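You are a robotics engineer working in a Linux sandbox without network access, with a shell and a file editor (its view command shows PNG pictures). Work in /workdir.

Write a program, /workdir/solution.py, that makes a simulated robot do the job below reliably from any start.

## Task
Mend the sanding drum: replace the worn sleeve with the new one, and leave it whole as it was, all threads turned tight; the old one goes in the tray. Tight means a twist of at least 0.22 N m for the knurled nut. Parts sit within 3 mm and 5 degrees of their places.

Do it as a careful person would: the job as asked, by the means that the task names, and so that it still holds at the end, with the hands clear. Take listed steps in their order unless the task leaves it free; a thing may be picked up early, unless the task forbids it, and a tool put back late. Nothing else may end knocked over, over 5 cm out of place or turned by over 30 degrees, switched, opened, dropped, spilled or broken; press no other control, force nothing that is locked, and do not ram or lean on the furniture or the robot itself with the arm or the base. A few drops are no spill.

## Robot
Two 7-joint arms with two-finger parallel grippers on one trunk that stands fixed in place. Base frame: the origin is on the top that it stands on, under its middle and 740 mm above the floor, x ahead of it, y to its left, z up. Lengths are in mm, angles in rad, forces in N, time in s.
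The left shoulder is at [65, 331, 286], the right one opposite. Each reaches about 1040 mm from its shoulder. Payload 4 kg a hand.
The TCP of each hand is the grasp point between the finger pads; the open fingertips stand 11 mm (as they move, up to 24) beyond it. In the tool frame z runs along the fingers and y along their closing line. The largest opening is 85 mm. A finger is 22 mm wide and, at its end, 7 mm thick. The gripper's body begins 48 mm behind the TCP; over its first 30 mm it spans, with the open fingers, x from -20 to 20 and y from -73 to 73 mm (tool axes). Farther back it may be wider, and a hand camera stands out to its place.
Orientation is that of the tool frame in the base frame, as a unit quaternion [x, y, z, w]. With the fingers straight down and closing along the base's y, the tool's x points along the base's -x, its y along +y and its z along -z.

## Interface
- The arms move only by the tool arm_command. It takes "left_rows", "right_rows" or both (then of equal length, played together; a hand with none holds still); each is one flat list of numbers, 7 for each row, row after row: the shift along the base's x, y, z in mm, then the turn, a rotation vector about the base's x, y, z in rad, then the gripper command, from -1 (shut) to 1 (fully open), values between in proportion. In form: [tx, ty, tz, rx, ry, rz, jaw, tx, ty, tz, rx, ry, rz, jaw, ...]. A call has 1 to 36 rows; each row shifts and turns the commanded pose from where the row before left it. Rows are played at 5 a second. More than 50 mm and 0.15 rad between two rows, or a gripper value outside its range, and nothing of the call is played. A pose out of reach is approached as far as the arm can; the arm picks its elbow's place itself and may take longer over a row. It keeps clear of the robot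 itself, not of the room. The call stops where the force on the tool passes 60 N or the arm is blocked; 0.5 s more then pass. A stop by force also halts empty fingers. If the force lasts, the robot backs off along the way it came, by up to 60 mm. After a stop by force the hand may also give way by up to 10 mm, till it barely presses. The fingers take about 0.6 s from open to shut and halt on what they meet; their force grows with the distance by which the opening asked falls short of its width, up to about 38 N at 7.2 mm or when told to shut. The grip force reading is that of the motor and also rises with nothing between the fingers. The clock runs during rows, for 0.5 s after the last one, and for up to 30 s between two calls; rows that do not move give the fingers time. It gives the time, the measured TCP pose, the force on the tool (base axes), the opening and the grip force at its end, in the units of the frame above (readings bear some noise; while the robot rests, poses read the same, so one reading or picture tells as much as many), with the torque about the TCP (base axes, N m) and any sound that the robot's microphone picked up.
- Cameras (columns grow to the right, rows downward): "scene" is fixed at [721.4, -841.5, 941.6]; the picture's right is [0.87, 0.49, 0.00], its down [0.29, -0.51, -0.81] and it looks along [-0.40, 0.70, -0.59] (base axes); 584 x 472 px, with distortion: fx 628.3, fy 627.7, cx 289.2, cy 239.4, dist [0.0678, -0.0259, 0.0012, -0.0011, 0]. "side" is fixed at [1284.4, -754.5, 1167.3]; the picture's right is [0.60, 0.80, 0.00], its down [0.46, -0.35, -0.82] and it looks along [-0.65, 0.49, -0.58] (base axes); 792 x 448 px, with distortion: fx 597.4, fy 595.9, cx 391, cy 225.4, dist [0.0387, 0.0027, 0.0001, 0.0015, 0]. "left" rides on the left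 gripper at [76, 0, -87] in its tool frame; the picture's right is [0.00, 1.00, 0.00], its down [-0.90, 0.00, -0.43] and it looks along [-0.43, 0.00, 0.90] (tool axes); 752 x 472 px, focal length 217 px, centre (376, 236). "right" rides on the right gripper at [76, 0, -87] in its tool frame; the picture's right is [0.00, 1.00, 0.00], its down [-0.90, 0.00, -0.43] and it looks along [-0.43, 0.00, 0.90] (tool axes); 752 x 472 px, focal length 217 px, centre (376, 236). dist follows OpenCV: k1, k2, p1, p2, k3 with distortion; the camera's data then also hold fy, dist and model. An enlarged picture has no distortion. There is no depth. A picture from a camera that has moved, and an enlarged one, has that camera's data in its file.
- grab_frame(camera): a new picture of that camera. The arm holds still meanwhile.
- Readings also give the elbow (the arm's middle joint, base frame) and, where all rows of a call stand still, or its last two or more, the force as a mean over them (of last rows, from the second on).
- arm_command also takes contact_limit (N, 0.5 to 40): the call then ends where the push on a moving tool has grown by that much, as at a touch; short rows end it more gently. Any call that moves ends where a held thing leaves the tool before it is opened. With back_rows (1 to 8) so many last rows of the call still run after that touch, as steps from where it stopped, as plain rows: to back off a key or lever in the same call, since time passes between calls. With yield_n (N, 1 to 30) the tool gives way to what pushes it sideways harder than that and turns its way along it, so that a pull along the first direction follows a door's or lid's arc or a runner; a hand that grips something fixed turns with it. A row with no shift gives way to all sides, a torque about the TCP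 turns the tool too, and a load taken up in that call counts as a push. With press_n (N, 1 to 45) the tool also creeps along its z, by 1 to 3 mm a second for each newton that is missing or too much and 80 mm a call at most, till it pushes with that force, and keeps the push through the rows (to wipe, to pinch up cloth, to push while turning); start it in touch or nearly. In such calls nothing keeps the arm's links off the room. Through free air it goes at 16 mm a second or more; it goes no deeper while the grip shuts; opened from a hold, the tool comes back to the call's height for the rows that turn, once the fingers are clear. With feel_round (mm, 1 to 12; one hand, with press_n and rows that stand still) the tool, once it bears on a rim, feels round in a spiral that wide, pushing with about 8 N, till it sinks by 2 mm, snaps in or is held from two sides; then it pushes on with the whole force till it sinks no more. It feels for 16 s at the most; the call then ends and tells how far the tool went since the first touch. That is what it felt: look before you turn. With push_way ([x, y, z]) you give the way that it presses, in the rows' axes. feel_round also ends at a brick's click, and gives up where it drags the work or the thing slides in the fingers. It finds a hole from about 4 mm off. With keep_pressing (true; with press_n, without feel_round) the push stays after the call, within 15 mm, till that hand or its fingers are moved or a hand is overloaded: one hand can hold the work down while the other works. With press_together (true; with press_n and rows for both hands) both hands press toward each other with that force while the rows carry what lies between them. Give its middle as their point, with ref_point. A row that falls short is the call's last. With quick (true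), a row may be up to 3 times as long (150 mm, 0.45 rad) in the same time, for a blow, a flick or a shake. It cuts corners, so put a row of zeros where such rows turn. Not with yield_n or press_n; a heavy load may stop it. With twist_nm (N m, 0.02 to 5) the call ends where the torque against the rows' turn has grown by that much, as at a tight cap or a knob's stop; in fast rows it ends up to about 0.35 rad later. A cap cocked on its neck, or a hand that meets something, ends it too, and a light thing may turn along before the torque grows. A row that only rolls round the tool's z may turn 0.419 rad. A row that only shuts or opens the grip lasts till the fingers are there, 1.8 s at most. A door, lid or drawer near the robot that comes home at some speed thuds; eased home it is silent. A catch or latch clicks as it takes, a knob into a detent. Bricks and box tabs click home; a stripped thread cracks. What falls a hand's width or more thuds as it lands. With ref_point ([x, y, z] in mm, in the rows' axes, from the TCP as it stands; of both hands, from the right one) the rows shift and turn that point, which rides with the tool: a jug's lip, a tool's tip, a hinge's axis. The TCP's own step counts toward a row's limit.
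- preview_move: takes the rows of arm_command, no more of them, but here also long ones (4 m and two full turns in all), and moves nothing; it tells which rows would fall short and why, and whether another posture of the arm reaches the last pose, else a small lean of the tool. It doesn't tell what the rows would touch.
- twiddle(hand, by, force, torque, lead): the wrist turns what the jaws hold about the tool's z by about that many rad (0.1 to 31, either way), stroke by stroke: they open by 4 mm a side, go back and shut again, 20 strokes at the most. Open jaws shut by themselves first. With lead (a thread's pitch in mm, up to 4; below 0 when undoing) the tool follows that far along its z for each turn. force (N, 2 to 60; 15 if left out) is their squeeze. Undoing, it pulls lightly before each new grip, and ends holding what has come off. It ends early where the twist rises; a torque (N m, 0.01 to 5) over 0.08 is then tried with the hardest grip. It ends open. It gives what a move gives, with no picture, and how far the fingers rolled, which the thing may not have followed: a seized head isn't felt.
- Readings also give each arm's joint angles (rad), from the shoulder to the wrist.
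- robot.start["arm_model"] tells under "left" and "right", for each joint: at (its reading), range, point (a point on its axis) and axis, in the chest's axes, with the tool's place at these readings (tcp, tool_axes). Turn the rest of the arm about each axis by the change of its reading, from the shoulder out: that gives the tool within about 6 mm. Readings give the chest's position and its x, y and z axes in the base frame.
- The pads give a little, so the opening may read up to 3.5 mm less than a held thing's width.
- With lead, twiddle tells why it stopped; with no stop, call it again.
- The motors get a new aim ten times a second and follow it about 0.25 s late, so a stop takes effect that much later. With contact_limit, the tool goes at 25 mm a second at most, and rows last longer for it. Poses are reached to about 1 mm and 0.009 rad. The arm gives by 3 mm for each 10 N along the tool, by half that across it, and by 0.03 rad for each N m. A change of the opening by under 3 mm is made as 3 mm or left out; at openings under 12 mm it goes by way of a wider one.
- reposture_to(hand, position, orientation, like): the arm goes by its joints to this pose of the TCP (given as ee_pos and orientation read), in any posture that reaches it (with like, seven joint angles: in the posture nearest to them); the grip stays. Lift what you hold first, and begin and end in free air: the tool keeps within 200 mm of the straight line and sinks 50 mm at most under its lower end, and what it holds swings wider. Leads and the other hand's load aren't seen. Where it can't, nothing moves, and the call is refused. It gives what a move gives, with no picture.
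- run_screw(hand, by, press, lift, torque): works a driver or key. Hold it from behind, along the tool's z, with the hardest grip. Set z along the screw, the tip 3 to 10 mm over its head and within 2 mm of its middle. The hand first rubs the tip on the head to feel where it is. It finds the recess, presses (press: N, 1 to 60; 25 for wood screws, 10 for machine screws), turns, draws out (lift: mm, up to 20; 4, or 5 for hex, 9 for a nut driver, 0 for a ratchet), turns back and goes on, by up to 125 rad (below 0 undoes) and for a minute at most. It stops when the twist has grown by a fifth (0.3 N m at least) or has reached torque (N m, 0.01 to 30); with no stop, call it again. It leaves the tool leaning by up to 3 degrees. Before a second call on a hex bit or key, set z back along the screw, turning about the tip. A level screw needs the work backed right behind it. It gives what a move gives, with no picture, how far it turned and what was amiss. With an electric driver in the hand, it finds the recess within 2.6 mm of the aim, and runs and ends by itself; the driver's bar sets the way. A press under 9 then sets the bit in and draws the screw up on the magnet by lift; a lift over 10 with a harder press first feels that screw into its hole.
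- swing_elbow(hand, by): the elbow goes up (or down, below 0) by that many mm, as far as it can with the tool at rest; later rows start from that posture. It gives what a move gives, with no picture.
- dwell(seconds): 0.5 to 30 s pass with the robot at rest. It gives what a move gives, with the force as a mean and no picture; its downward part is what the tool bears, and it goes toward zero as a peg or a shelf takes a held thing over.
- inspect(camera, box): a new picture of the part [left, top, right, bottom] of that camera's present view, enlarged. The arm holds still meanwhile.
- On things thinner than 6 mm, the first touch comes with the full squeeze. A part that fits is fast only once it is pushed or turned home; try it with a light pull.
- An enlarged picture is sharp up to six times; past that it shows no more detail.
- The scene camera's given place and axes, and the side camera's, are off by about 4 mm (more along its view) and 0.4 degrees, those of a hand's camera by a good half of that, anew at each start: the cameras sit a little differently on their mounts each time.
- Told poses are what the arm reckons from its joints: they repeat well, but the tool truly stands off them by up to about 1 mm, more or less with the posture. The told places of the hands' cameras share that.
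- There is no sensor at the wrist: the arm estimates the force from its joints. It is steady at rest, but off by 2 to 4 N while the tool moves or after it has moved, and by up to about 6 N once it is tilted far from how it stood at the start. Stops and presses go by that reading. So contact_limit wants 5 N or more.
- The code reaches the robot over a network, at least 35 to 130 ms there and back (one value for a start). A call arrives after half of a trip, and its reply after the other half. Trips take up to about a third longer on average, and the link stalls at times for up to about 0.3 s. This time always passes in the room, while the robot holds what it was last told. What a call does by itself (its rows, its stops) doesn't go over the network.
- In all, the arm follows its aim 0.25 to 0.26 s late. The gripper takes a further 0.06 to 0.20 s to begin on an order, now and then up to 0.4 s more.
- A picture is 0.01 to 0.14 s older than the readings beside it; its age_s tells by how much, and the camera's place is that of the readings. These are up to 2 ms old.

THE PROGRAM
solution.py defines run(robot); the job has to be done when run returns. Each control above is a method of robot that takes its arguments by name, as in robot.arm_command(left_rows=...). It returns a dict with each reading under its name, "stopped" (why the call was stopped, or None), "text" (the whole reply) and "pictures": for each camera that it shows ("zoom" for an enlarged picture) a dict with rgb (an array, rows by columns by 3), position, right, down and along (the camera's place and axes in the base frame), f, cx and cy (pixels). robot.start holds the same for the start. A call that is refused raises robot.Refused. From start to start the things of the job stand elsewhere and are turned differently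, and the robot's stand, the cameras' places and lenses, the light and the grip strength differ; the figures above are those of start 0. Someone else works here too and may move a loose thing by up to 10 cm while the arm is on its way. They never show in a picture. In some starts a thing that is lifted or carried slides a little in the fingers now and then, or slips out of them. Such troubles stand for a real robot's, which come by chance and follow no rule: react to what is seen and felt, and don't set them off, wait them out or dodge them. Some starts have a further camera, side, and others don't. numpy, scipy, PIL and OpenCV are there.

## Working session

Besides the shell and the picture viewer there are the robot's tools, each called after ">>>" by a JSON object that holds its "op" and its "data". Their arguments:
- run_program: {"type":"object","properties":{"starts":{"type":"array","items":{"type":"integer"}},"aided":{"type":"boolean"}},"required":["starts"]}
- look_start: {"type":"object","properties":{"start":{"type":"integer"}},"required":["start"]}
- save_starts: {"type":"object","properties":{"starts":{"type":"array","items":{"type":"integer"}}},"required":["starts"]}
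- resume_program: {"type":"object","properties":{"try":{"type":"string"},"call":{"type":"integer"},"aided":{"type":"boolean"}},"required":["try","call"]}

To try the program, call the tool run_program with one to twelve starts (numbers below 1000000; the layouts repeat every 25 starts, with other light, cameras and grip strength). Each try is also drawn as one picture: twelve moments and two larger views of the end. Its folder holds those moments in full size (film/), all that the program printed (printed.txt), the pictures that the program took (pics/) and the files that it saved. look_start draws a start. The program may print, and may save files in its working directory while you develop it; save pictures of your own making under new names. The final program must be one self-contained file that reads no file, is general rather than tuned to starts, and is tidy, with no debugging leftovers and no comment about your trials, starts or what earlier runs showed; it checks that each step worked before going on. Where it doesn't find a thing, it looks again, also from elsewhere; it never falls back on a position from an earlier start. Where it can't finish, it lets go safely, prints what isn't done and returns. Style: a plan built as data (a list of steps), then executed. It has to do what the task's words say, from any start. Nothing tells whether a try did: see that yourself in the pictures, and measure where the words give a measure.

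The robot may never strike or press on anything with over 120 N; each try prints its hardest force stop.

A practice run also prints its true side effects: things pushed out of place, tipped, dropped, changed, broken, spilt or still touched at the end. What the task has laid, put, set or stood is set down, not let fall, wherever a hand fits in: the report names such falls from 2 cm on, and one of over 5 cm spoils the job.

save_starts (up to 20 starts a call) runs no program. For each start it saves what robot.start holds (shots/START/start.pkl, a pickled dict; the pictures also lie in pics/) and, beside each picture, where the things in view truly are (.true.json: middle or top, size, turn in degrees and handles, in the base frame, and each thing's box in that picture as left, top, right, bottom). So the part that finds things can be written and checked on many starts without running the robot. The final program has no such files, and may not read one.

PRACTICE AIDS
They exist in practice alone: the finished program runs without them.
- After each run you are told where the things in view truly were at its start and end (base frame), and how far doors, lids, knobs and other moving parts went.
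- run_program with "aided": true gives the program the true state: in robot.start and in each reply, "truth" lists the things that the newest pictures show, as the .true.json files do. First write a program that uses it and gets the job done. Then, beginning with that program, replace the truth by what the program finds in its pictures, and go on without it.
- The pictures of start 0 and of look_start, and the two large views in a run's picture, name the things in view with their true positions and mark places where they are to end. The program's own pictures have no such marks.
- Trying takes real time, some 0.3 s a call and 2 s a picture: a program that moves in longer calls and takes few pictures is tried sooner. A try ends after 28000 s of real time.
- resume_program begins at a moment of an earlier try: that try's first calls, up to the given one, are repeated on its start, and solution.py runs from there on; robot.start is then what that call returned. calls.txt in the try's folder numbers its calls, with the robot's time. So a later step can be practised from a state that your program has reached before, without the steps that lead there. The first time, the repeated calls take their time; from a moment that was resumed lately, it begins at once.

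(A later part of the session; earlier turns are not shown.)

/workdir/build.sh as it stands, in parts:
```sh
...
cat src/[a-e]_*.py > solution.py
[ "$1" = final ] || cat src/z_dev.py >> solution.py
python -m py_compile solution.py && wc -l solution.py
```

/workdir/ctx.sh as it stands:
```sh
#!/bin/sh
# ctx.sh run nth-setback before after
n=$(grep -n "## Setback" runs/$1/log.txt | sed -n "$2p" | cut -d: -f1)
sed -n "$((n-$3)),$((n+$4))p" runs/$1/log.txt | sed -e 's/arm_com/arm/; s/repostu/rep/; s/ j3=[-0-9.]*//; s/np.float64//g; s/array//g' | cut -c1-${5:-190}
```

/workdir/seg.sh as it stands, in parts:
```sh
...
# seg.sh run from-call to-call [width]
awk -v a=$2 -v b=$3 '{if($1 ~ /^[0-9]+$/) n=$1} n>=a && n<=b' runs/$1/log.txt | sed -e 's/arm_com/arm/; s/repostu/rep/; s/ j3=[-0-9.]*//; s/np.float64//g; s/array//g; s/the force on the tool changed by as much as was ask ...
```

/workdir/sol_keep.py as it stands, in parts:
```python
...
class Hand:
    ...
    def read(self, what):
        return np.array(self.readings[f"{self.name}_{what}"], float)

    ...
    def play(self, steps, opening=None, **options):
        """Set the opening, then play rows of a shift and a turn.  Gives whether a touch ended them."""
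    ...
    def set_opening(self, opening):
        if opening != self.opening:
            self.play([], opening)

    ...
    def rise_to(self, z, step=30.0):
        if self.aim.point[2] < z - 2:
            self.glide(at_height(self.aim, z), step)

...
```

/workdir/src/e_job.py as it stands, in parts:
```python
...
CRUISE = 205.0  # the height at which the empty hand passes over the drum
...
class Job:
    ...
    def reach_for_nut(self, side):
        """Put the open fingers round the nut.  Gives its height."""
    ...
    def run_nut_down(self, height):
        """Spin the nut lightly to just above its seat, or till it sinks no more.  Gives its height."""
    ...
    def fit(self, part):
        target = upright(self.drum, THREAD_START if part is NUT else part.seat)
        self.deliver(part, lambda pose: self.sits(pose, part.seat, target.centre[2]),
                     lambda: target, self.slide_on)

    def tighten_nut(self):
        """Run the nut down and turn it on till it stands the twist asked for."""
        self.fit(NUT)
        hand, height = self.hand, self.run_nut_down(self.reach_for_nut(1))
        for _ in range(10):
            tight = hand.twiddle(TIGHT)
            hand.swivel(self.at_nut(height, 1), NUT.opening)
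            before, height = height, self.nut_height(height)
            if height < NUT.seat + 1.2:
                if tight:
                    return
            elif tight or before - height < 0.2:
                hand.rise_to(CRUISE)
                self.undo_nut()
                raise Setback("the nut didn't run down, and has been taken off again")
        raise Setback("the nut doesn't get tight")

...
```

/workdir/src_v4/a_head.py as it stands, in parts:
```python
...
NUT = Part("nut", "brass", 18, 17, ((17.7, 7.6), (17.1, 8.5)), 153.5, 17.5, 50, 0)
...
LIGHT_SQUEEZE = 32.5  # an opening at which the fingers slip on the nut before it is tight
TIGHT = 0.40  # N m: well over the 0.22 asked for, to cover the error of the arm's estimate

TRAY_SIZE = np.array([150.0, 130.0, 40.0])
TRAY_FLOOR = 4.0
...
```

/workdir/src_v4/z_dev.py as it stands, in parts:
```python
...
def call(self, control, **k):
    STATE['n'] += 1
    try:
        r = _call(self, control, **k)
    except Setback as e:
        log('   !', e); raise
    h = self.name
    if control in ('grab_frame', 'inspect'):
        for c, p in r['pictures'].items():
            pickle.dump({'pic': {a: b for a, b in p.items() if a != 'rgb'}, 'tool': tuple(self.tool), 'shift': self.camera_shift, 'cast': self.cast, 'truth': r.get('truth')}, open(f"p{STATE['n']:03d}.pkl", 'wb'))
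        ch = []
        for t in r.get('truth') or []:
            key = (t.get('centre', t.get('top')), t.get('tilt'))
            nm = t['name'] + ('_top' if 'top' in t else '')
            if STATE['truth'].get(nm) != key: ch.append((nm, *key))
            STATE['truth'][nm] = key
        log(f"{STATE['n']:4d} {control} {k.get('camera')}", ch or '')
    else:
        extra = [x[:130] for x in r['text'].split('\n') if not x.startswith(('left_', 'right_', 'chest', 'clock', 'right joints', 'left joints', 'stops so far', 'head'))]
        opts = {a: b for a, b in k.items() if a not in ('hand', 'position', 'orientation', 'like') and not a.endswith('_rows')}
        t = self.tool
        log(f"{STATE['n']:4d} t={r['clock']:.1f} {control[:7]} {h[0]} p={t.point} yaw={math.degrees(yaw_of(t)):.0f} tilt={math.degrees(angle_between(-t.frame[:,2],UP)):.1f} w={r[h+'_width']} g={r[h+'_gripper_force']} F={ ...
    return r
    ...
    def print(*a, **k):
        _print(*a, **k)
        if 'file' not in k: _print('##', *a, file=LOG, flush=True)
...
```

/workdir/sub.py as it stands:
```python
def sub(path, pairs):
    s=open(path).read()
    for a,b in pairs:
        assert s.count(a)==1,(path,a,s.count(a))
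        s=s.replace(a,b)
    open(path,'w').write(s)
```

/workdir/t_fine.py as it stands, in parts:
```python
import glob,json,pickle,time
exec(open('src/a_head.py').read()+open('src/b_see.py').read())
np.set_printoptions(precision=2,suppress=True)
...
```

>>> {"op": "resume_program", "data": {"try": "027_start49", "call": 218, "aided": true}}

```text
start 49: the program ran to its end; ended at 517 s after 65 calls; force stops 0; side effects: drum nut is still touched; picture: runs/033_start49/film.png
truly, at the start (base frame, mm): new sleeve middle [172.0, 251.0, 37.0], turned 82.0 degrees; guide ring middle [100.0, 130.0, 139.0], turned 90.0 degrees; knurled nut middle [100.0, 130.0, 153.0], turned 90.0 degrees; worn sleeve middle [100.0, 130.0, 95.0], turned 90.0 degrees; tray top [90.0, -140.0, 4.0], turned 90.0 degrees
truly, at the end (base frame, mm): new sleeve middle [100.0, 130.0, 95.0], turned 79.0 degrees; guide ring middle [100.0, 130.0, 139.0], turned 98.0 degrees; knurled nut middle [100.0, 130.0, 154.0], turned 71.0 degrees; worn sleeve middle [87.0, -137.0, 41.0], turned 135.0 degrees; tray top [90.0, -140.0, 4.0], turned 90.0 degrees; tray middle [90.0, -140.0, 20.0], turned 90.0 degrees; leaflet middle [-220.0, 24.0, 133.0], turned 103.0 degrees
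0.4 ['fingers rolled: 2.007'] [56.0]
0.4 ['fingers rolled: 0.262', 'stopped: the twist at the wrist rose to the torque asked for'] [45.0]
0.4 ['fingers rolled: 0.017', 'stopped: the twist at the wrist rose to the torque asked for'] [41.0]
0.4 ['fingers rolled: 0.017', 'stopped: the twist at the wrist rose to the torque asked for'] [40.0]
0.5 ['fingers rolled: 0.017', 'stopped: the twist at the wrist rose to the torque asked for'] [40.0]
0.5 ['fingers rolled: 0.017', 'stopped: the twist at the wrist rose to the torque asked for'] [40.0]
0.6 ['fingers rolled: 0.017', 'stopped: the twist at the wrist rose to the torque asked for'] [40.0]
grip 41.6 -0.22 -0.5 [40.0]
[(-0.67, 1.1, 40.0), (-0.39, 4.5, 40.0), (-0.48, 7.6, 40.0), (-0.25, 10.3, 41.0), (-0.2, 13.6, 41.0), (-0.22, 16.4, 41.0), (-0.06, 19.5, 41.0), (-0.28, 22.5, 41.0), (-0.26, 25.2, 41.0), (-0.55, 27.2, 42.0), (-0.48, 30.4, 44.0), (-0.21, 33.6, 47.0), (-0.17, 36.5, 50.0), (0.07, 39.6, 53.0), (-0.16, 42.5, 56.0), (-0.12, 45.6, 59.0), (0.01, 48.3, 62.0), (0.0, 51.3, 65.0), (0.04, 54.2, 68.0), (-0.03, 57.1, 71.0)]
```

```bash
cd /workdir && python - <<'EOF'
from sub import sub
sub('src/a_head.py', [
('''TIGHT = 0.40  # N m: well over the 0.22 asked for, to cover the error of the arm's estimate
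''','''TIGHT = 0.40  # N m: well over the 0.22 asked for, to cover the error of the arm's estimate
PROOFS = 3  # how often the nut has to stand that twist, since one estimate may be a false peak
''')])
sub('src/e_job.py', [
('''        """Run the nut down and turn it on till it stands the twist asked for."""
        self.fit(NUT)
        hand, height = self.hand, self.run_nut_down(self.reach_for_nut(1))
        for _ in range(10):
''','''        """Run the nut down and turn it on till it sits on the ring and stands the twist."""
        self.fit(NUT)
        hand, height, proofs = self.hand, self.run_nut_down(self.reach_for_nut(1)), 0
        for _ in range(14):
'''),
('''                if tight:
                    return
''','''                proofs += tight
                if proofs == PROOFS:
                    return
'''),
])
sub('src/z_dev.py', [
("key = (t.get('centre', t.get('top')), t.get('tilt'))","key = (t.get('centre', t.get('top')), t.get('tilt'), t['yaw'] if 'nut' in t['name'] else '')"),
])
EOF
cat > dev_tight.py <<'EOF'

def dev_tight(job):
    hand = job.hand
    def yaw():
        t = hand.call('grab_frame', camera=hand.name)['truth']
        return [x['yaw'] for x in t if 'nut' in x['name']]
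    h = job.reach_for_nut(1)
    y0 = yaw()
    hand.set_opening(0)
    g = hand.read('gripper_force')
    hand.play([np.array([0, 0, 0, 0, 0, -0.1])] * 14)
    hand.set_opening(50)
    print('TIGHTNESS', y0, yaw(), g)
    hand.rise_to(CRUISE + 30)
PLAN = PLAN + [("measure", dev_tight)]
EOF
./build.sh && cat dev_tight.py >> solution.py
```

```text
1581 solution.py
```

>>> {"op": "run_program", "data": {"starts": [50,51,52,53,54,55,56,57,58,59,60,61], "aided": true}}

```text
start 50: the program ran to its end; ended at 460 s after 238 calls; force stops 0; side effects: none; picture: runs/034_start50/film.png
truly, at the start (base frame, mm): new sleeve middle [172.0, 237.0, 37.0], turned 87.0 degrees; guide ring middle [150.0, 80.0, 139.0], turned 90.0 degrees; knurled nut middle [150.0, 80.0, 153.0], turned 90.0 degrees; worn sleeve middle [150.0, 80.0, 95.0], turned 90.0 degrees; tray top [140.0, -190.0, 4.0], turned 90.0 degrees
truly, at the end (base frame, mm): new sleeve middle [150.0, 79.0, 95.0], turned 72.0 degrees; guide ring middle [150.0, 80.0, 139.0], turned 92.0 degrees; knurled nut middle [150.0, 80.0, 153.0], turned 49.0 degrees; worn sleeve middle [142.0, -190.0, 41.0], turned 120.0 degrees; tray top [140.0, -190.0, 4.0], turned 90.0 degrees; tray middle [140.0, -190.0, 20.0], turned 90.0 degrees; leaflet middle [-196.0, 167.0, 133.0], turned 99.0 degrees
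Done: find the drum, the new sleeve and the tray.
Done: measure the drum.
Done: undo the nut.
Done: set the nut aside.
Done: set the ring aside.
Done: put the worn sleeve in the tray.
Done: see that the core has stayed on the shaft.
Done: fit the new sleeve.
Done: put the ring back.
Done: put the nut back.
Done: tighten the nut.
Done: check the tray and clear the hand away.
TIGHTNESS [50.0] [49.0] 29.4
Done: measure.
drum [150.3   79.06   0.  ] yaw 0.0 cam [-2.82 -0.11  0.57] calls 238 clock 460.3 real 651

start 51: the program ran to its end; ended at 507 s after 253 calls; force stops 0; side effects: none; picture: runs/034_start51/film.png
truly, at the start (base frame, mm): new sleeve middle [225.0, 420.0, 37.0], turned -23.0 degrees; guide ring middle [150.0, 180.0, 139.0], turned 90.0 degrees; knurled nut middle [150.0, 180.0, 153.0], turned 90.0 degrees; worn sleeve middle [150.0, 180.0, 95.0], turned 90.0 degrees; tray top [140.0, -90.0, 4.0], turned 90.0 degrees
truly, at the end (base frame, mm): new sleeve middle [151.0, 180.0, 95.0], turned 36.0 degrees; guide ring middle [150.0, 180.0, 139.0], turned 81.0 degrees; knurled nut middle [150.0, 180.0, 153.0], turned 26.0 degrees; worn sleeve middle [139.0, -89.0, 41.0], turned 120.0 degrees; tray top [140.0, -90.0, 4.0], turned 90.0 degrees; tray middle [140.0, -90.0, 20.0], turned 90.0 degrees; leaflet middle [-218.0, 197.0, 133.0], turned 95.0 degrees
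Done: find the drum, the new sleeve and the tray.
Done: measure the drum.
Done: undo the nut.
Done: set the nut aside.
Done: set the ring aside.
Done: put the worn sleeve in the tray.
Done: see that the core has stayed on the shaft.
Done: fit the new sleeve.
Setback while trying to put the ring back: the right hand lost its load.
Done: put the ring back.
Done: put the nut back.
Done: tighten the nut.
Done: check the tray and clear the hand away.
TIGHTNESS [27.0] [26.0] 40.9
Done: measure.
drum [150.57 179.28   0.  ] yaw 0.0 cam [ 0.14  0.99 -3.03] calls 253 clock 507.3 real 722

start 52: the program ran to its end; ended at 473 s after 235 calls; force stops 0; side effects: none; picture: runs/034_start52/film.png
truly, at the start (base frame, mm): new sleeve middle [236.0, 287.0, 37.0], turned -65.0 degrees; guide ring middle [150.0, 180.0, 139.0], turned 90.0 degrees; knurled nut middle [150.0, 180.0, 153.0], turned 90.0 degrees; worn sleeve middle [150.0, 180.0, 95.0], turned 90.0 degrees; tray top [140.0, -90.0, 4.0], turned 90.0 degrees; tray middle [140.0, -90.0, 20.0], turned 90.0 degrees
truly, at the end (base frame, mm): new sleeve middle [150.0, 179.0, 95.0], turned -64.0 degrees; guide ring middle [150.0, 180.0, 139.0], turned 97.0 degrees; knurled nut middle [150.0, 180.0, 153.0], turned 26.0 degrees; worn sleeve middle [144.0, -92.0, 41.0], turned 120.0 degrees; tray top [140.0, -90.0, 4.0], turned 90.0 degrees; tray middle [140.0, -90.0, 20.0], turned 90.0 degrees; leaflet middle [-190.0, 241.0, 133.0], turned 84.0 degrees
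Done: find the drum, the new sleeve and the tray.
Done: measure the drum.
Done: undo the nut.
Done: set the nut aside.
Done: set the ring aside.
Done: put the worn sleeve in the tray.
Done: see that the core has stayed on the shaft.
Done: fit the new sleeve.
Done: put the ring back.
Done: put the nut back.
Done: tighten the nut.
Done: check the tray and clear the hand away.
TIGHTNESS [26.0] [26.0] 33.5
Done: measure.
drum [151.38 179.1    0.  ] yaw 0.0 cam [-0.22 -0.42 -1.99] calls 235 clock 473.1 real 646

start 53: the program ran to its end; ended at 508 s after 249 calls; force stops 0; side effects: none; picture: runs/034_start53/film.png
truly, at the start (base frame, mm): new sleeve middle [194.0, -428.0, 37.0], turned -174.0 degrees; guide ring middle [100.0, -130.0, 139.0], turned -90.0 degrees; knurled nut middle [100.0, -130.0, 153.0], turned -90.0 degrees; worn sleeve middle [100.0, -130.0, 95.0], turned -90.0 degrees; tray top [110.0, 140.0, 4.0], turned -90.0 degrees; leaflet middle [350.0, -245.0, 133.0], turned -87.0 degrees
truly, at the end (base frame, mm): new sleeve middle [99.0, -130.0, 95.0], turned 111.0 degrees; guide ring middle [100.0, -130.0, 139.0], turned -101.0 degrees; knurled nut middle [100.0, -130.0, 153.0], turned -121.0 degrees; worn sleeve middle [111.0, 140.0, 41.0], turned -120.0 degrees; tray top [110.0, 140.0, 4.0], turned -90.0 degrees; leaflet middle [350.0, -245.0, 133.0], turned -87.0 degrees; tray middle [110.0, 140.0, 20.0], turned -90.0 degrees
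Done: find the drum, the new sleeve and the tray.
Done: measure the drum.
Done: undo the nut.
Done: set the nut aside.
Done: set the ring aside.
Done: put the worn sleeve in the tray.
Done: see that the core has stayed on the shaft.
Setback while trying to fit the new sleeve: the left arm stopped: it fell short of its aim.
Setback while trying to fit the new sleeve: the left arm stopped: it fell short of its aim.
Setback while trying to fit the new sleeve: the left arm stopped: it fell short of its aim.
Setback while trying to fit the new sleeve: the left arm stopped: it fell short of its aim.
Done: fit the new sleeve.
Done: put the ring back.
Done: put the nut back.
Done: tighten the nut.
Done: check the tray and clear the hand away.
TIGHTNESS [-120.0] [-121.0] 35.7
Done: measure.
drum [  99.8  -129.52    0.  ] yaw 0.0 cam [ 0.42  0.77 -5.85] calls 249 clock 508.0 real 719

start 54: the program ran to its end; ended at 491 s after 249 calls; force stops 0; side effects: none; picture: runs/034_start54/film.png
truly, at the start (base frame, mm): new sleeve middle [227.0, 336.0, 37.0], turned -130.0 degrees; guide ring middle [150.0, 180.0, 139.0], turned 90.0 degrees; knurled nut middle [150.0, 180.0, 153.0], turned 90.0 degrees; worn sleeve middle [150.0, 180.0, 95.0], turned 90.0 degrees; tray top [140.0, -90.0, 4.0], turned 90.0 degrees
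truly, at the end (base frame, mm): new sleeve middle [150.0, 179.0, 95.0], turned -133.0 degrees; guide ring middle [150.0, 180.0, 139.0], turned 84.0 degrees; knurled nut middle [150.0, 180.0, 153.0], turned 21.0 degrees; worn sleeve middle [143.0, -88.0, 41.0], turned 120.0 degrees; tray top [140.0, -90.0, 4.0], turned 90.0 degrees; tray middle [140.0, -90.0, 20.0], turned 90.0 degrees; leaflet middle [-180.0, 128.0, 133.0], turned 95.0 degrees
Done: find the drum, the new sleeve and the tray.
Done: measure the drum.
Done: undo the nut.
Done: set the nut aside.
Done: set the ring aside.
Done: put the worn sleeve in the tray.
Done: see that the core has stayed on the shaft.
Setback while trying to fit the new sleeve: the new sleeve is not where it was expected.
Done: fit the new sleeve.
Done: put the ring back.
Done: put the nut back.
Done: tighten the nut.
Done: check the tray and clear the hand away.
TIGHTNESS [30.0] [21.0] 42.2
Done: measure.
drum [149.3  179.17   0.  ] yaw 0.0 cam [-3.67  1.29  2.84] calls 249 clock 491.1 real 684

start 55: the program ran to its end; ended at 538 s after 276 calls; force stops 0; side effects: none; picture: runs/034_start55/film.png
truly, at the start (base frame, mm): new sleeve middle [17.0, 201.0, 37.0], turned 167.0 degrees; guide ring middle [100.0, 130.0, 139.0], turned 90.0 degrees; knurled nut middle [100.0, 130.0, 153.0], turned 90.0 degrees; worn sleeve middle [100.0, 130.0, 95.0], turned 90.0 degrees; tray top [90.0, -140.0, 4.0], turned 90.0 degrees
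truly, at the end (base frame, mm): new sleeve middle [99.0, 130.0, 95.0], turned -72.0 degrees; guide ring middle [100.0, 130.0, 139.0], turned 83.0 degrees; knurled nut middle [100.0, 130.0, 153.0], turned 18.0 degrees; worn sleeve middle [87.0, -140.0, 41.0], turned 135.0 degrees; tray top [90.0, -140.0, 4.0], turned 90.0 degrees; tray middle [90.0, -140.0, 20.0], turned 90.0 degrees; leaflet middle [-227.0, 265.0, 133.0], turned 100.0 degrees
Done: find the drum, the new sleeve and the tray.
Done: measure the drum.
Done: undo the nut.
Done: set the nut aside.
Done: set the ring aside.
Done: put the worn sleeve in the tray.
Done: see that the core has stayed on the shaft.
Setback while trying to fit the new sleeve: the new sleeve is not where it was expected.
Done: fit the new sleeve.
Done: put the ring back.
Setback while trying to put the nut back: the right hand lost its load.
Done: put the nut back.
Done: tighten the nut.
Done: check the tray and clear the hand away.
TIGHTNESS [18.0] [18.0] 35.8
Done: measure.
drum [ 99.15 129.67   0.  ] yaw 0.0 cam [-0.58  2.36  5.21] calls 276 clock 537.6 real 729

start 56: the program ran to its end; ended at 469 s after 238 calls; force stops 0; side effects: none; picture: runs/034_start56/film.png
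truly, at the start (base frame, mm): new sleeve middle [167.0, 271.0, 37.0], turned -147.0 degrees; guide ring middle [100.0, 130.0, 139.0], turned 90.0 degrees; knurled nut middle [100.0, 130.0, 153.0], turned 90.0 degrees; worn sleeve middle [100.0, 130.0, 95.0], turned 90.0 degrees; tray top [90.0, -140.0, 4.0], turned 90.0 degrees
truly, at the end (base frame, mm): new sleeve middle [100.0, 130.0, 95.0], turned -146.0 degrees; guide ring middle [100.0, 130.0, 139.0], turned 89.0 degrees; knurled nut middle [100.0, 130.0, 153.0], turned 150.0 degrees; worn sleeve middle [87.0, -139.0, 41.0], turned 135.0 degrees; tray top [90.0, -140.0, 4.0], turned 90.0 degrees; leaflet middle [-184.0, 145.0, 133.0], turned 88.0 degrees; tray middle [90.0, -140.0, 20.0], turned 90.0 degrees
Done: find the drum, the new sleeve and the tray.
Done: measure the drum.
Done: undo the nut.
Done: set the nut aside.
Done: set the ring aside.
Done: put the worn sleeve in the tray.
Done: see that the core has stayed on the shaft.
Done: fit the new sleeve.
Done: put the ring back.
Done: put the nut back.
Done: tighten the nut.
Done: check the tray and clear the hand away.
TIGHTNESS [150.0] [150.0] 31.7
Done: measure.
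drum [101.79 130.66   0.  ] yaw 0.0 cam [-0.9   2.33  2.92] calls 238 clock 468.6 real 656

start 57: the program ran to its end; ended at 484 s after 239 calls; force stops 0; side effects: none; picture: runs/034_start57/film.png
truly, at the start (base frame, mm): new sleeve middle [174.0, 213.0, 37.0], turned 0.0 degrees; guide ring middle [100.0, 80.0, 139.0], turned 90.0 degrees; knurled nut middle [100.0, 80.0, 153.0], turned 90.0 degrees; worn sleeve middle [100.0, 80.0, 95.0], turned 90.0 degrees; tray top [90.0, -190.0, 4.0], turned 90.0 degrees
truly, at the end (base frame, mm): new sleeve middle [99.0, 80.0, 95.0], turned 0.0 degrees; guide ring middle [100.0, 80.0, 139.0], turned 76.0 degrees; knurled nut middle [100.0, 80.0, 153.0], turned -160.0 degrees; worn sleeve middle [88.0, -190.0, 41.0], turned 136.0 degrees; tray top [90.0, -190.0, 4.0], turned 90.0 degrees; tray middle [90.0, -190.0, 20.0], turned 90.0 degrees; leaflet middle [-278.0, 170.0, 133.0], turned 99.0 degrees
Done: find the drum, the new sleeve and the tray.
Done: measure the drum.
Done: undo the nut.
Done: set the nut aside.
Done: set the ring aside.
Done: put the worn sleeve in the tray.
Done: see that the core has stayed on the shaft.
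Done: fit the new sleeve.
Done: put the ring back.
Done: put the nut back.
Done: tighten the nut.
Done: check the tray and clear the hand away.
TIGHTNESS [-160.0] [-160.0] 28.1
Done: measure.
drum [99.72 80.89  0.  ] yaw 0.0 cam [ 0.85 -0.78 -1.7 ] calls 239 clock 484.0 real 685

start 58: the program ran to its end; ended at 469 s after 237 calls; force stops 0; side effects: none; picture: runs/034_start58/film.png
truly, at the start (base frame, mm): new sleeve middle [73.0, 155.0, 37.0], turned -11.0 degrees; guide ring middle [150.0, 80.0, 139.0], turned 90.0 degrees; knurled nut middle [150.0, 80.0, 153.0], turned 90.0 degrees; worn sleeve middle [150.0, 80.0, 95.0], turned 90.0 degrees; tray top [140.0, -190.0, 4.0], turned 90.0 degrees
truly, at the end (base frame, mm): new sleeve middle [151.0, 80.0, 95.0], turned -11.0 degrees; guide ring middle [150.0, 80.0, 139.0], turned 97.0 degrees; knurled nut middle [150.0, 80.0, 153.0], turned 84.0 degrees; worn sleeve middle [138.0, -194.0, 41.0], turned 120.0 degrees; tray top [140.0, -190.0, 4.0], turned 90.0 degrees; tray middle [140.0, -190.0, 20.0], turned 90.0 degrees; leaflet middle [-203.0, -45.0, 133.0], turned 97.0 degrees
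Done: find the drum, the new sleeve and the tray.
Done: measure the drum.
Done: undo the nut.
Done: set the nut aside.
Done: set the ring aside.
Done: put the worn sleeve in the tray.
Done: see that the core has stayed on the shaft.
Done: fit the new sleeve.
Done: put the ring back.
Done: put the nut back.
Done: tighten the nut.
Done: check the tray and clear the hand away.
TIGHTNESS [89.0] [84.0] 40.9
Done: measure.
drum [151.19  79.3    0.  ] yaw 0.0 cam [ 1.25 -0.97  2.12] calls 237 clock 468.8 real 692

start 59: the program ran to its end; ended at 484 s after 235 calls; force stops 0; side effects: none; picture: runs/034_start59/film.png
truly, at the start (base frame, mm): new sleeve middle [202.0, 336.0, 37.0], turned -33.0 degrees; guide ring middle [150.0, 180.0, 139.0], turned 90.0 degrees; knurled nut middle [150.0, 180.0, 153.0], turned 90.0 degrees; worn sleeve middle [150.0, 180.0, 95.0], turned 90.0 degrees; tray top [140.0, -90.0, 4.0], turned 90.0 degrees; tray middle [140.0, -90.0, 20.0], turned 90.0 degrees
truly, at the end (base frame, mm): new sleeve middle [150.0, 180.0, 95.0], turned -18.0 degrees; guide ring middle [150.0, 180.0, 139.0], turned 80.0 degrees; knurled nut middle [150.0, 180.0, 153.0], turned 25.0 degrees; worn sleeve middle [138.0, -88.0, 41.0], turned 60.0 degrees; tray top [140.0, -90.0, 4.0], turned 90.0 degrees; tray middle [140.0, -90.0, 20.0], turned 90.0 degrees; leaflet middle [-188.0, 59.0, 133.0], turned 91.0 degrees
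Done: find the drum, the new sleeve and the tray.
Done: measure the drum.
Done: undo the nut.
Done: set the nut aside.
Done: set the ring aside.
Done: put the worn sleeve in the tray.
Done: see that the core has stayed on the shaft.
Done: fit the new sleeve.
Done: put the ring back.
Done: put the nut back.
Done: tighten the nut.
Done: check the tray and clear the hand away.
TIGHTNESS [26.0] [25.0] 44.5
Done: measure.
drum [148.61 180.13   0.  ] yaw 0.0 cam [ 0.24  1.6  -0.17] calls 235 clock 484.4 real 691

start 60: the program ran to its end; ended at 487 s after 240 calls; force stops 0; side effects: none; picture: runs/034_start60/film.png
truly, at the start (base frame, mm): new sleeve middle [189.0, -306.0, 37.0], turned -60.0 degrees; guide ring middle [100.0, -130.0, 139.0], turned -90.0 degrees; knurled nut middle [100.0, -130.0, 153.0], turned -90.0 degrees; worn sleeve middle [100.0, -130.0, 95.0], turned -90.0 degrees; tray top [110.0, 140.0, 4.0], turned -90.0 degrees; leaflet middle [351.0, -248.0, 133.0], turned -92.0 degrees
truly, at the end (base frame, mm): new sleeve middle [101.0, -130.0, 95.0], turned -121.0 degrees; guide ring middle [100.0, -130.0, 139.0], turned -89.0 degrees; knurled nut middle [100.0, -130.0, 153.0], turned -8.0 degrees; worn sleeve middle [106.0, 142.0, 41.0], turned -135.0 degrees; tray top [110.0, 140.0, 4.0], turned -90.0 degrees; leaflet middle [351.0, -248.0, 133.0], turned -92.0 degrees; tray middle [110.0, 140.0, 20.0], turned -90.0 degrees
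Done: find the drum, the new sleeve and the tray.
Done: measure the drum.
Done: undo the nut.
Done: set the nut aside.
Done: set the ring aside.
Done: put the worn sleeve in the tray.
Done: see that the core has stayed on the shaft.
Done: fit the new sleeve.
Done: put the ring back.
Done: put the nut back.
Done: tighten the nut.
Done: check the tray and clear the hand away.
TIGHTNESS [-8.0] [-8.0] 36.6
Done: measure.
drum [ 100.71 -129.6     0.  ] yaw 0.0 cam [1.   1.09 0.27] calls 240 clock 486.7 real 691

start 61: the program ran to its end; ended at 495 s after 236 calls; force stops 0; side effects: none; picture: runs/034_start61/film.png
truly, at the start (base frame, mm): new sleeve middle [-2.0, 199.0, 37.0], turned -100.0 degrees; guide ring middle [150.0, 180.0, 139.0], turned 90.0 degrees; knurled nut middle [150.0, 180.0, 153.0], turned 90.0 degrees; worn sleeve middle [150.0, 180.0, 95.0], turned 90.0 degrees; tray top [140.0, -90.0, 4.0], turned 90.0 degrees; tray middle [140.0, -90.0, 20.0], turned 90.0 degrees
truly, at the end (base frame, mm): new sleeve middle [150.0, 180.0, 95.0], turned -39.0 degrees; guide ring middle [150.0, 180.0, 139.0], turned 87.0 degrees; knurled nut middle [150.0, 180.0, 153.0], turned 151.0 degrees; worn sleeve middle [143.0, -89.0, 41.0], turned 120.0 degrees; tray top [140.0, -90.0, 4.0], turned 90.0 degrees; tray middle [140.0, -90.0, 20.0], turned 90.0 degrees; leaflet middle [-176.0, 47.0, 133.0], turned 89.0 degrees
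Done: find the drum, the new sleeve and the tray.
Done: measure the drum.
Done: undo the nut.
Done: set the nut aside.
Done: set the ring aside.
Done: put the worn sleeve in the tray.
Done: see that the core has stayed on the shaft.
Done: fit the new sleeve.
Done: put the ring back.
Done: put the nut back.
Done: tighten the nut.
Done: check the tray and clear the hand away.
TIGHTNESS [151.0] [151.0] 34.6
Done: measure.
drum [150.52 180.04   0.  ] yaw 0.0 cam [-2.86 -1.07 -1.26] calls 236 clock 494.9 real 679
```

```bash
cd /workdir; for s in 54 58 59 51; do echo $s; grep -A4 twiddle runs/034_start$s/log.txt | grep -E "twiddle|inspect" | sed -e 's/p=.*tilt//; s/F=.*1.75}//; s/knurled nut//' | cut -c1-150; done; ./ctx.sh 034_start53 1 14 3 200;  ./ctx.sh 034_start53 2 6 3 200; ./ctx.sh 034_start53 3 6 3 200; ./ctx.sh 034_start53 4 6 22 200
```

```text
54
 220 t=413.7 twiddle r =0.1 w=53.5 g=0.1  ['fingers rolled: 2.007', 'strokes: 2']
 222 inspect right [('', [150.0, 180.0, 154.0], 0, 146.0)]
 223 t=424.6 twiddle r =0.3 w=54.0 g=0.0  ['fingers rolled: 2.007', 'strokes: 2']
 225 inspect right [('', [150.0, 180.0, 153.0], 0, 31.0)]
 226 t=440.0 twiddle r =0.1 w=54.0 g=0.1  ['fingers rolled: 0.14', 'strokes: 2', 'stopped: the twist at the wrist rose to the torque asked for']
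 228 inspect right [('', [150.0, 180.0, 153.0], 0, 28.0)]
 229 t=453.8 twiddle r =0.2 w=54.0 g=0.1  ['fingers rolled: 0.017', 'strokes: 2', 'stopped: the twist at the wrist rose to the torque asked for']
 231 inspect right [('', [150.0, 180.0, 153.0], 0, 30.0)]
 232 t=467.6 twiddle r =0.1 w=54.0 g=0.1  ['fingers rolled: 0.017', 'strokes: 2', 'stopped: the twist at the wrist rose to the torque asked for']
 234 inspect right 
58
 208 t=395.0 twiddle r =0.1 w=54.0 g=0.0  ['fingers rolled: 2.007', 'strokes: 2']
 210 inspect right [('', [150.0, 80.0, 154.0], 0, -149.0)]
 211 t=405.4 twiddle r =0.1 w=54.0 g=0.2  ['fingers rolled: 2.007', 'strokes: 2']
 213 inspect right [('', [150.0, 80.0, 153.0], 0, 97.0)]
 214 t=420.0 twiddle r =0.2 w=53.2 g=0.1  ['fingers rolled: 0.192', 'strokes: 2', 'stopped: the twist at the wrist rose to the torque asked for']
 216 inspect right [('', [150.0, 80.0, 153.0], 0, 92.0)]
 217 t=433.3 twiddle r =0.1 w=52.8 g=0.0  ['fingers rolled: 0.017', 'strokes: 2', 'stopped: the twist at the wrist rose to the torque asked for']
 219 inspect right [('', [150.0, 80.0, 153.0], 0, 90.0)]
 220 t=446.7 twiddle r =0.1 w=54.0 g=0.0  ['fingers rolled: 0.017', 'strokes: 2', 'stopped: the twist at the wrist rose to the torque asked for']
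 222 inspect right [('', [150.0, 80.0, 153.0], 0, 89.0)]
59
 206 t=407.4 twiddle r =0.5 w=53.6 g=0.0  ['fingers rolled: 2.007', 'strokes: 2']
 208 inspect right [('', [150.0, 180.0, 154.0], 0, 159.0)]
 209 t=418.4 twiddle r =0.1 w=53.2 g=0.1  ['fingers rolled: 2.007', 'strokes: 2']
 211 inspect right [('', [150.0, 180.0, 153.0], 0, 46.0)]
 212 t=433.3 twiddle r =0.3 w=52.8 g=0.1  ['fingers rolled: 0.192', 'strokes: 2', 'stopped: the twist at the wrist rose to the torque asked for']
 214 inspect right [('', [150.0, 180.0, 153.0], 0, 27.0)]
 215 t=447.4 twiddle r =0.1 w=54.0 g=0.1  ['fingers rolled: 0.017', 'strokes: 2', 'stopped: the twist at the wrist rose to the torque asked for']
 217 inspect right [('', [150.0, 180.0, 153.0], 0, 26.0)]
 218 t=460.8 twiddle r =0.1 w=54.0 g=0.0  ['fingers rolled: 0.017', 'strokes: 2', 'stopped: the twist at the wrist rose to the torque asked for']
 220 inspect right 
51
 224 t=427.5 twiddle r =0.1 w=54.0 g=0.1  ['fingers rolled: 2.007', 'strokes: 2']
 226 inspect right [('', [150.0, 180.0, 154.0], 0, 154.0)]
 227 t=438.5 twiddle r =0.1 w=53.2 g=0.1  ['fingers rolled: 2.007', 'strokes: 2']
 229 inspect right [('', [150.0, 180.0, 153.0], 0, 47.0)]
 230 t=453.6 twiddle r =0.1 w=53.2 g=0.0  ['fingers rolled: 0.192', 'strokes: 2', 'stopped: the twist at the wrist rose to the torque asked for']
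 232 inspect right [('', [150.0, 180.0, 153.0], 0, 27.0)]
 233 t=467.6 twiddle r =0.1 w=54.3 g=0.1  ['fingers rolled: 0.192', 'strokes: 2', 'stopped: the twist at the wrist rose to the torque asked for']
 235 inspect right 
 236 t=482.2 twiddle r =0.2 w=54.0 g=0.1  ['fingers rolled: 0.262', 'strokes: 2', 'stopped: the twist at the wrist rose to the torque asked for']
 238 inspect right 
 118 t=223.3 arm l p=[ 196.  -417.7  113.2] yaw=75 tilt=20.0 w=74.4 g=0.0 F=[-0.9, 1.1, 1.5] Tz=0.41  
 119 inspect left 
        fit new sleeve: [ 194.17 -427.39   36.97] d=[-1.76 -9.01 -0.03] tilt=[ 0. -0.] share=1.00
 120 t=224.2 arm l p=[ 193.8 -426.6  111.9] yaw=75 tilt=19.8 w=74.4 g=0.1 F=[-1.1, -0.1, -0.2] Tz=0.09  
 121 t=226.8 arm l p=[ 194.7 -426.4   66.4] yaw=75 tilt=19.9 w=74.4 g=0.1 F=[-1.3, 1.3, 0.4] Tz=0.1 {'contact_limit': 9} 
 122 t=227.8 arm l p=[ 193.9 -427.1   67.3] yaw=75 tilt=19.9 w=51.2 g=7.5 F=[-1.2, 0.6, 0.8] Tz=0.19  
  > lift new sleeve
 123 inspect left [('new sleeve', [193.0, -428.0, 37.0], 0, '')]
        fit new sleeve: [ 193.1  -428.28   36.69] d=[-0.8  -0.96 -0.28] tilt=[ 0.33 -0.08] share=0.99
 124 t=229.3 arm l p=[ 194.5 -426.4  113. ] yaw=75 tilt=20.0 w=51.2 g=7.7 F=[-1.8, 0.0, -0.2] Tz=0.19  
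  < lift (([10.15,  0.  , 28.59]), ([-19.54,   0.  ]), 'bias', ([-0.98, -0.  ,  0.65,  0.  ,  0.  , -0.  ])) cpu 0.0
 125 t=230.4 arm l p=[ 193.9 -426.5  157.5] yaw=75 tilt=19.9 w=51.2 g=7.7 F=[-0.7, 1.0, -0.9] Tz=0.23  
   ! repre_to was refused: it found no way there; nothing moved
 127 t=231.7 arm l p=[ 182.5 -389.   167.1] yaw=66 tilt=19.9 w=51.2 g=7.6 F=[-0.9, 0.4, -1.0] Tz=0.06  ['left hand out of reach, approached as far as the arm can: row 3 (row 3: the arm would meet the 
## Setback while trying to fit the new sleeve: the left arm stopped: it fell short of its aim.
  > recover
 128 t=232.4 arm l p=[ 182.6 -389.3  167.4] yaw=66 tilt=19.8 w=51.2 g=7.7 F=[-1.2, 0.6, -0.7] Tz=0.21  ['left hand out of reach, approached as far as the arm can: row 1 (row 1: the arm would meet the 
 129 t=233.3 arm l p=[ 182.6 -389.2  167.4] yaw=66 tilt=19.8 w=51.2 g=7.4 F=[-1.1, 0.5, -0.8] Tz=0.19  ['left hand out of reach, approached as far as the arm can: row 1 (row 1: the arm would meet the 
   ! repre_to was refused: it found no way there; nothing moved
 127 t=231.7 arm l p=[ 182.5 -389.   167.1] yaw=66 tilt=19.9 w=51.2 g=7.6 F=[-0.9, 0.4, -1.0] Tz=0.06  ['left hand out of reach, approached as far as the arm can: row 3 (row 3: the arm would meet the 
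## Setback while trying to fit the new sleeve: the left arm stopped: it fell short of its aim.
  > recover
 128 t=232.4 arm l p=[ 182.6 -389.3  167.4] yaw=66 tilt=19.8 w=51.2 g=7.7 F=[-1.2, 0.6, -0.7] Tz=0.21  ['left hand out of reach, approached as far as the arm can: row 1 (row 1: the arm would meet the 
 129 t=233.3 arm l p=[ 182.6 -389.2  167.4] yaw=66 tilt=19.8 w=51.2 g=7.4 F=[-1.1, 0.5, -0.8] Tz=0.19  ['left hand out of reach, approached as far as the arm can: row 1 (row 1: the arm would meet the 
## Setback while trying to fit the new sleeve: the left arm stopped: it fell short of its aim.
  > recover
 130 t=234.1 arm l p=[ 182.6 -389.2  167.4] yaw=66 tilt=19.8 w=51.2 g=7.5 F=[-1.1, 0.5, -0.8] Tz=0.2  ['left hand out of reach, approached as far as the arm can: row 1 (row 1: the arm would meet the o
 131 t=234.9 arm l p=[ 182.7 -389.2  167.4] yaw=66 tilt=19.8 w=51.2 g=7.8 F=[-1.2, 0.6, -0.8] Tz=0.2  ['left hand out of reach, approached as far as the arm can: row 1 (row 1: the arm would meet the o
 128 t=232.4 arm l p=[ 182.6 -389.3  167.4] yaw=66 tilt=19.8 w=51.2 g=7.7 F=[-1.2, 0.6, -0.7] Tz=0.21  ['left hand out of reach, approached as far as the arm can: row 1 (row 1: the arm would meet the 
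 129 t=233.3 arm l p=[ 182.6 -389.2  167.4] yaw=66 tilt=19.8 w=51.2 g=7.4 F=[-1.1, 0.5, -0.8] Tz=0.19  ['left hand out of reach, approached as far as the arm can: row 1 (row 1: the arm would meet the 
## Setback while trying to fit the new sleeve: the left arm stopped: it fell short of its aim.
  > recover
 130 t=234.1 arm l p=[ 182.6 -389.2  167.4] yaw=66 tilt=19.8 w=51.2 g=7.5 F=[-1.1, 0.5, -0.8] Tz=0.2  ['left hand out of reach, approached as far as the arm can: row 1 (row 1: the arm would meet the o
 131 t=234.9 arm l p=[ 182.7 -389.2  167.4] yaw=66 tilt=19.8 w=51.2 g=7.8 F=[-1.2, 0.6, -0.8] Tz=0.2  ['left hand out of reach, approached as far as the arm can: row 1 (row 1: the arm would meet the o
## Setback while trying to fit the new sleeve: the left arm stopped: it fell short of its aim.
  > recover
 132 t=235.7 arm l p=[ 182.7 -389.2  167.4] yaw=66 tilt=19.8 w=51.2 g=7.4 F=[-1.2, 0.6, -0.8] Tz=0.2  ['left hand out of reach, approached as far as the arm can: row 1 (row 1: the arm would meet the o
  > put_down_anyhow
  > recover
 132 t=235.7 arm l p=[ 182.7 -389.2  167.4] yaw=66 tilt=19.8 w=51.2 g=7.4 F=[-1.2, 0.6, -0.8] Tz=0.2  ['left hand out of reach, approached as far as the arm can: row 1 (row 1: the arm would meet the o
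  > put_down_anyhow
  > free_place new sleeve
  < free_place [100.   0.  37.] cpu 0.3
 133 t=236.9 arm l p=[ 182.7 -389.2  167.4] yaw=66 tilt=19.8 w=51.2 g=7.5 F=[-1.2, 0.6, -0.8] Tz=0.2  ['left hand out of reach, approached as far as the arm can: row 1 (row 1: the arm would meet the o
## Setback while trying to fit the new sleeve: the left arm stopped: it fell short of its aim.
  > recover
 134 t=237.7 arm l p=[ 182.7 -389.2  167.4] yaw=66 tilt=19.8 w=51.2 g=7.8 F=[-1.2, 0.5, -0.8] Tz=0.2  ['left hand out of reach, approached as far as the arm can: row 1 (row 1: the arm would meet the o
 135 t=240.8 rep l p=[ 187.3 -244.4  207.1] yaw=33 tilt=19.8 w=51.2 g=7.5 F=[-0.4, 0.0, -0.1] Tz=0.14  
 136 t=242.9 rep l p=[  99.8 -129.   246.5] yaw=-0 tilt=20.0 w=51.2 g=7.6 F=[-0.6, -0.4, -0.9] Tz=0.05  
  > measure_hold
 137 inspect left [('new sleeve', [99.0, -129.0, 217.0], 0, '')]
        fit new sleeve: [  97.28 -128.29  216.05] d=[-2.26  0.65 -0.12] tilt=[ 0.51 -0.55] share=0.92
  < measure_hold (([10.15,  0.  , 28.59]), ([-19.54,   0.  ])) cpu 0.0
 138 t=243.8 arm l p=[  99.9 -129.5  246.2] yaw=0 tilt=20.0 w=51.2 g=7.5 F=[-0.6, -0.3, -1.0] Tz=0.12  
 139 t=251.2 arm l p=[ 100.5 -130.   124.7] yaw=0 tilt=20.0 w=50.8 g=9.8 F=[-1.5, -1.0, -1.0] Tz=0.13 {'contact_limit': 7.0} ["stopped in row 32 (left hand): the force on the tool changed by as much a
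 140 t=252.2 arm l p=[ 100.4 -129.9  124.7] yaw=0 tilt=20.0 w=74.4 g=0.1 F=[-1.8, -0.5, -0.8] Tz=0.14  
 141 t=253.8 arm l p=[  99.6 -129.   205.4] yaw=0 tilt=20.0 w=74.4 g=0.1 F=[-1.4, -0.2, -1.0] Tz=0.06  
 142 inspect left [('new sleeve', [99.0, -130.0, 95.0], 0, '')]
        fit new sleeve: [  99.03 -129.27   94.79] d=[-0.77  0.25 -0.21] tilt=[ 0. -0.] share=0.93
## Done: fit the new sleeve.
  > whereabouts ring
  < whereabouts (([ 179.65, -239.28,    5.94]), ([-0., -0.,  1.])) cpu 0.0
  > plan_grip ring
  < plan_grip ((0.0), (84.93701397818823)) cpu 0.0
 143 t=259.7 rep l p=[ 180.  -238.6  204.6] yaw=85 tilt=0.3 w=74.4 g=0.0 F=[-1.9, 0.2, -1.3] Tz=0.07  
 144 grab_frame left 
 145 t=261.4 arm l p=[ 179.6 -239.6   68.4] yaw=85 tilt=0.0 w=74.4 g=0.1 F=[-1.3, 0.7, -0.7] Tz=0.02  
```

```bash
cd /workdir && grep -B1 -A1 "was refused" runs/02[4-7]_*/log.txt runs/034_*/log.txt | sed -e 's/arm_com/arm/; s/repostu/rep/; s/ j3=[-0-9.]*//; s/w=.*Tz=[-0-9.]*//; s/runs.//; s/.log.txt//; s/left hand out of reach, approached as far as the arm can//; s/right hand out of reach, approached as far as the arm can//' | grep -v '^--' | cut -c1-190 | head -70; grep -h "would meet" runs/034_start53/log.txt | head -1 | cut -c130-400; sed -n 127p runs/034_start53/calls.txt
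```

```text
025_start3- 165 t=292.5 rep l p=[ 224.3 -305.1  330.3] ya  
025_start3:   ! repre_to was refused: it found no way there; nothing moved
025_start3- 167 t=293.9 arm l p=[ 209.  -370.6  325.3] ya  [': row 4 (row 4: the arm would meet the other arm; short by 17.0 mm and 0.0']
025_start3- 169 t=296.1 arm l p=[ 208.8 -370.6  326. ] ya  
025_start3:   ! repre_to was refused: it found no way there; nothing moved
025_start3- 171 t=297.0 arm l p=[ 208.9 -372.1  324.6] ya  [': row 1 (row 1: the arm would meet the other arm; short by 23.0 mm and 0.0']
025_start3- 173 t=299.0 arm l p=[ 208.8 -372.1  324.8] ya  
025_start3:   ! repre_to was refused: it found no way there; nothing moved
025_start3- 175 t=299.8 arm l p=[ 208.9 -372.1  324.8] ya  [': row 1 (row 1: the arm would meet the other arm; short by 24.0 mm and 0.0']
025_start3- 177 t=301.8 arm l p=[ 208.9 -372.   324.7] ya  
025_start3:   ! repre_to was refused: it found no way there; nothing moved
025_start3- 179 t=302.6 arm l p=[ 208.9 -372.1  324.7] ya  [': row 1 (row 1: the arm would meet the other arm; short by 24.0 mm and 0.0']
034_start53- 125 t=230.4 arm l p=[ 193.9 -426.5  157.5] ya  
034_start53:   ! repre_to was refused: it found no way there; nothing moved
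034_start53- 127 t=231.7 arm l p=[ 182.5 -389.   167.1] ya  [': row 3 (row 3: the arm would meet the other arm; short by 22.0 mm and 0.0']
034_start55- 131 t=259.9 rep r p=[-43.5 213.3 300.2] ya  
034_start55:   ! repre_to was refused: it found no way there; nothing moved
034_start55- 133 t=262.3 arm r p=[-30.7 229.8 300.2] ya  
t of reach, approached as far as the arm can: row 3 (row 3: the arm would meet the other arm; short by 22.0 mm and 0.0']
127 232.4 s arm_command
```

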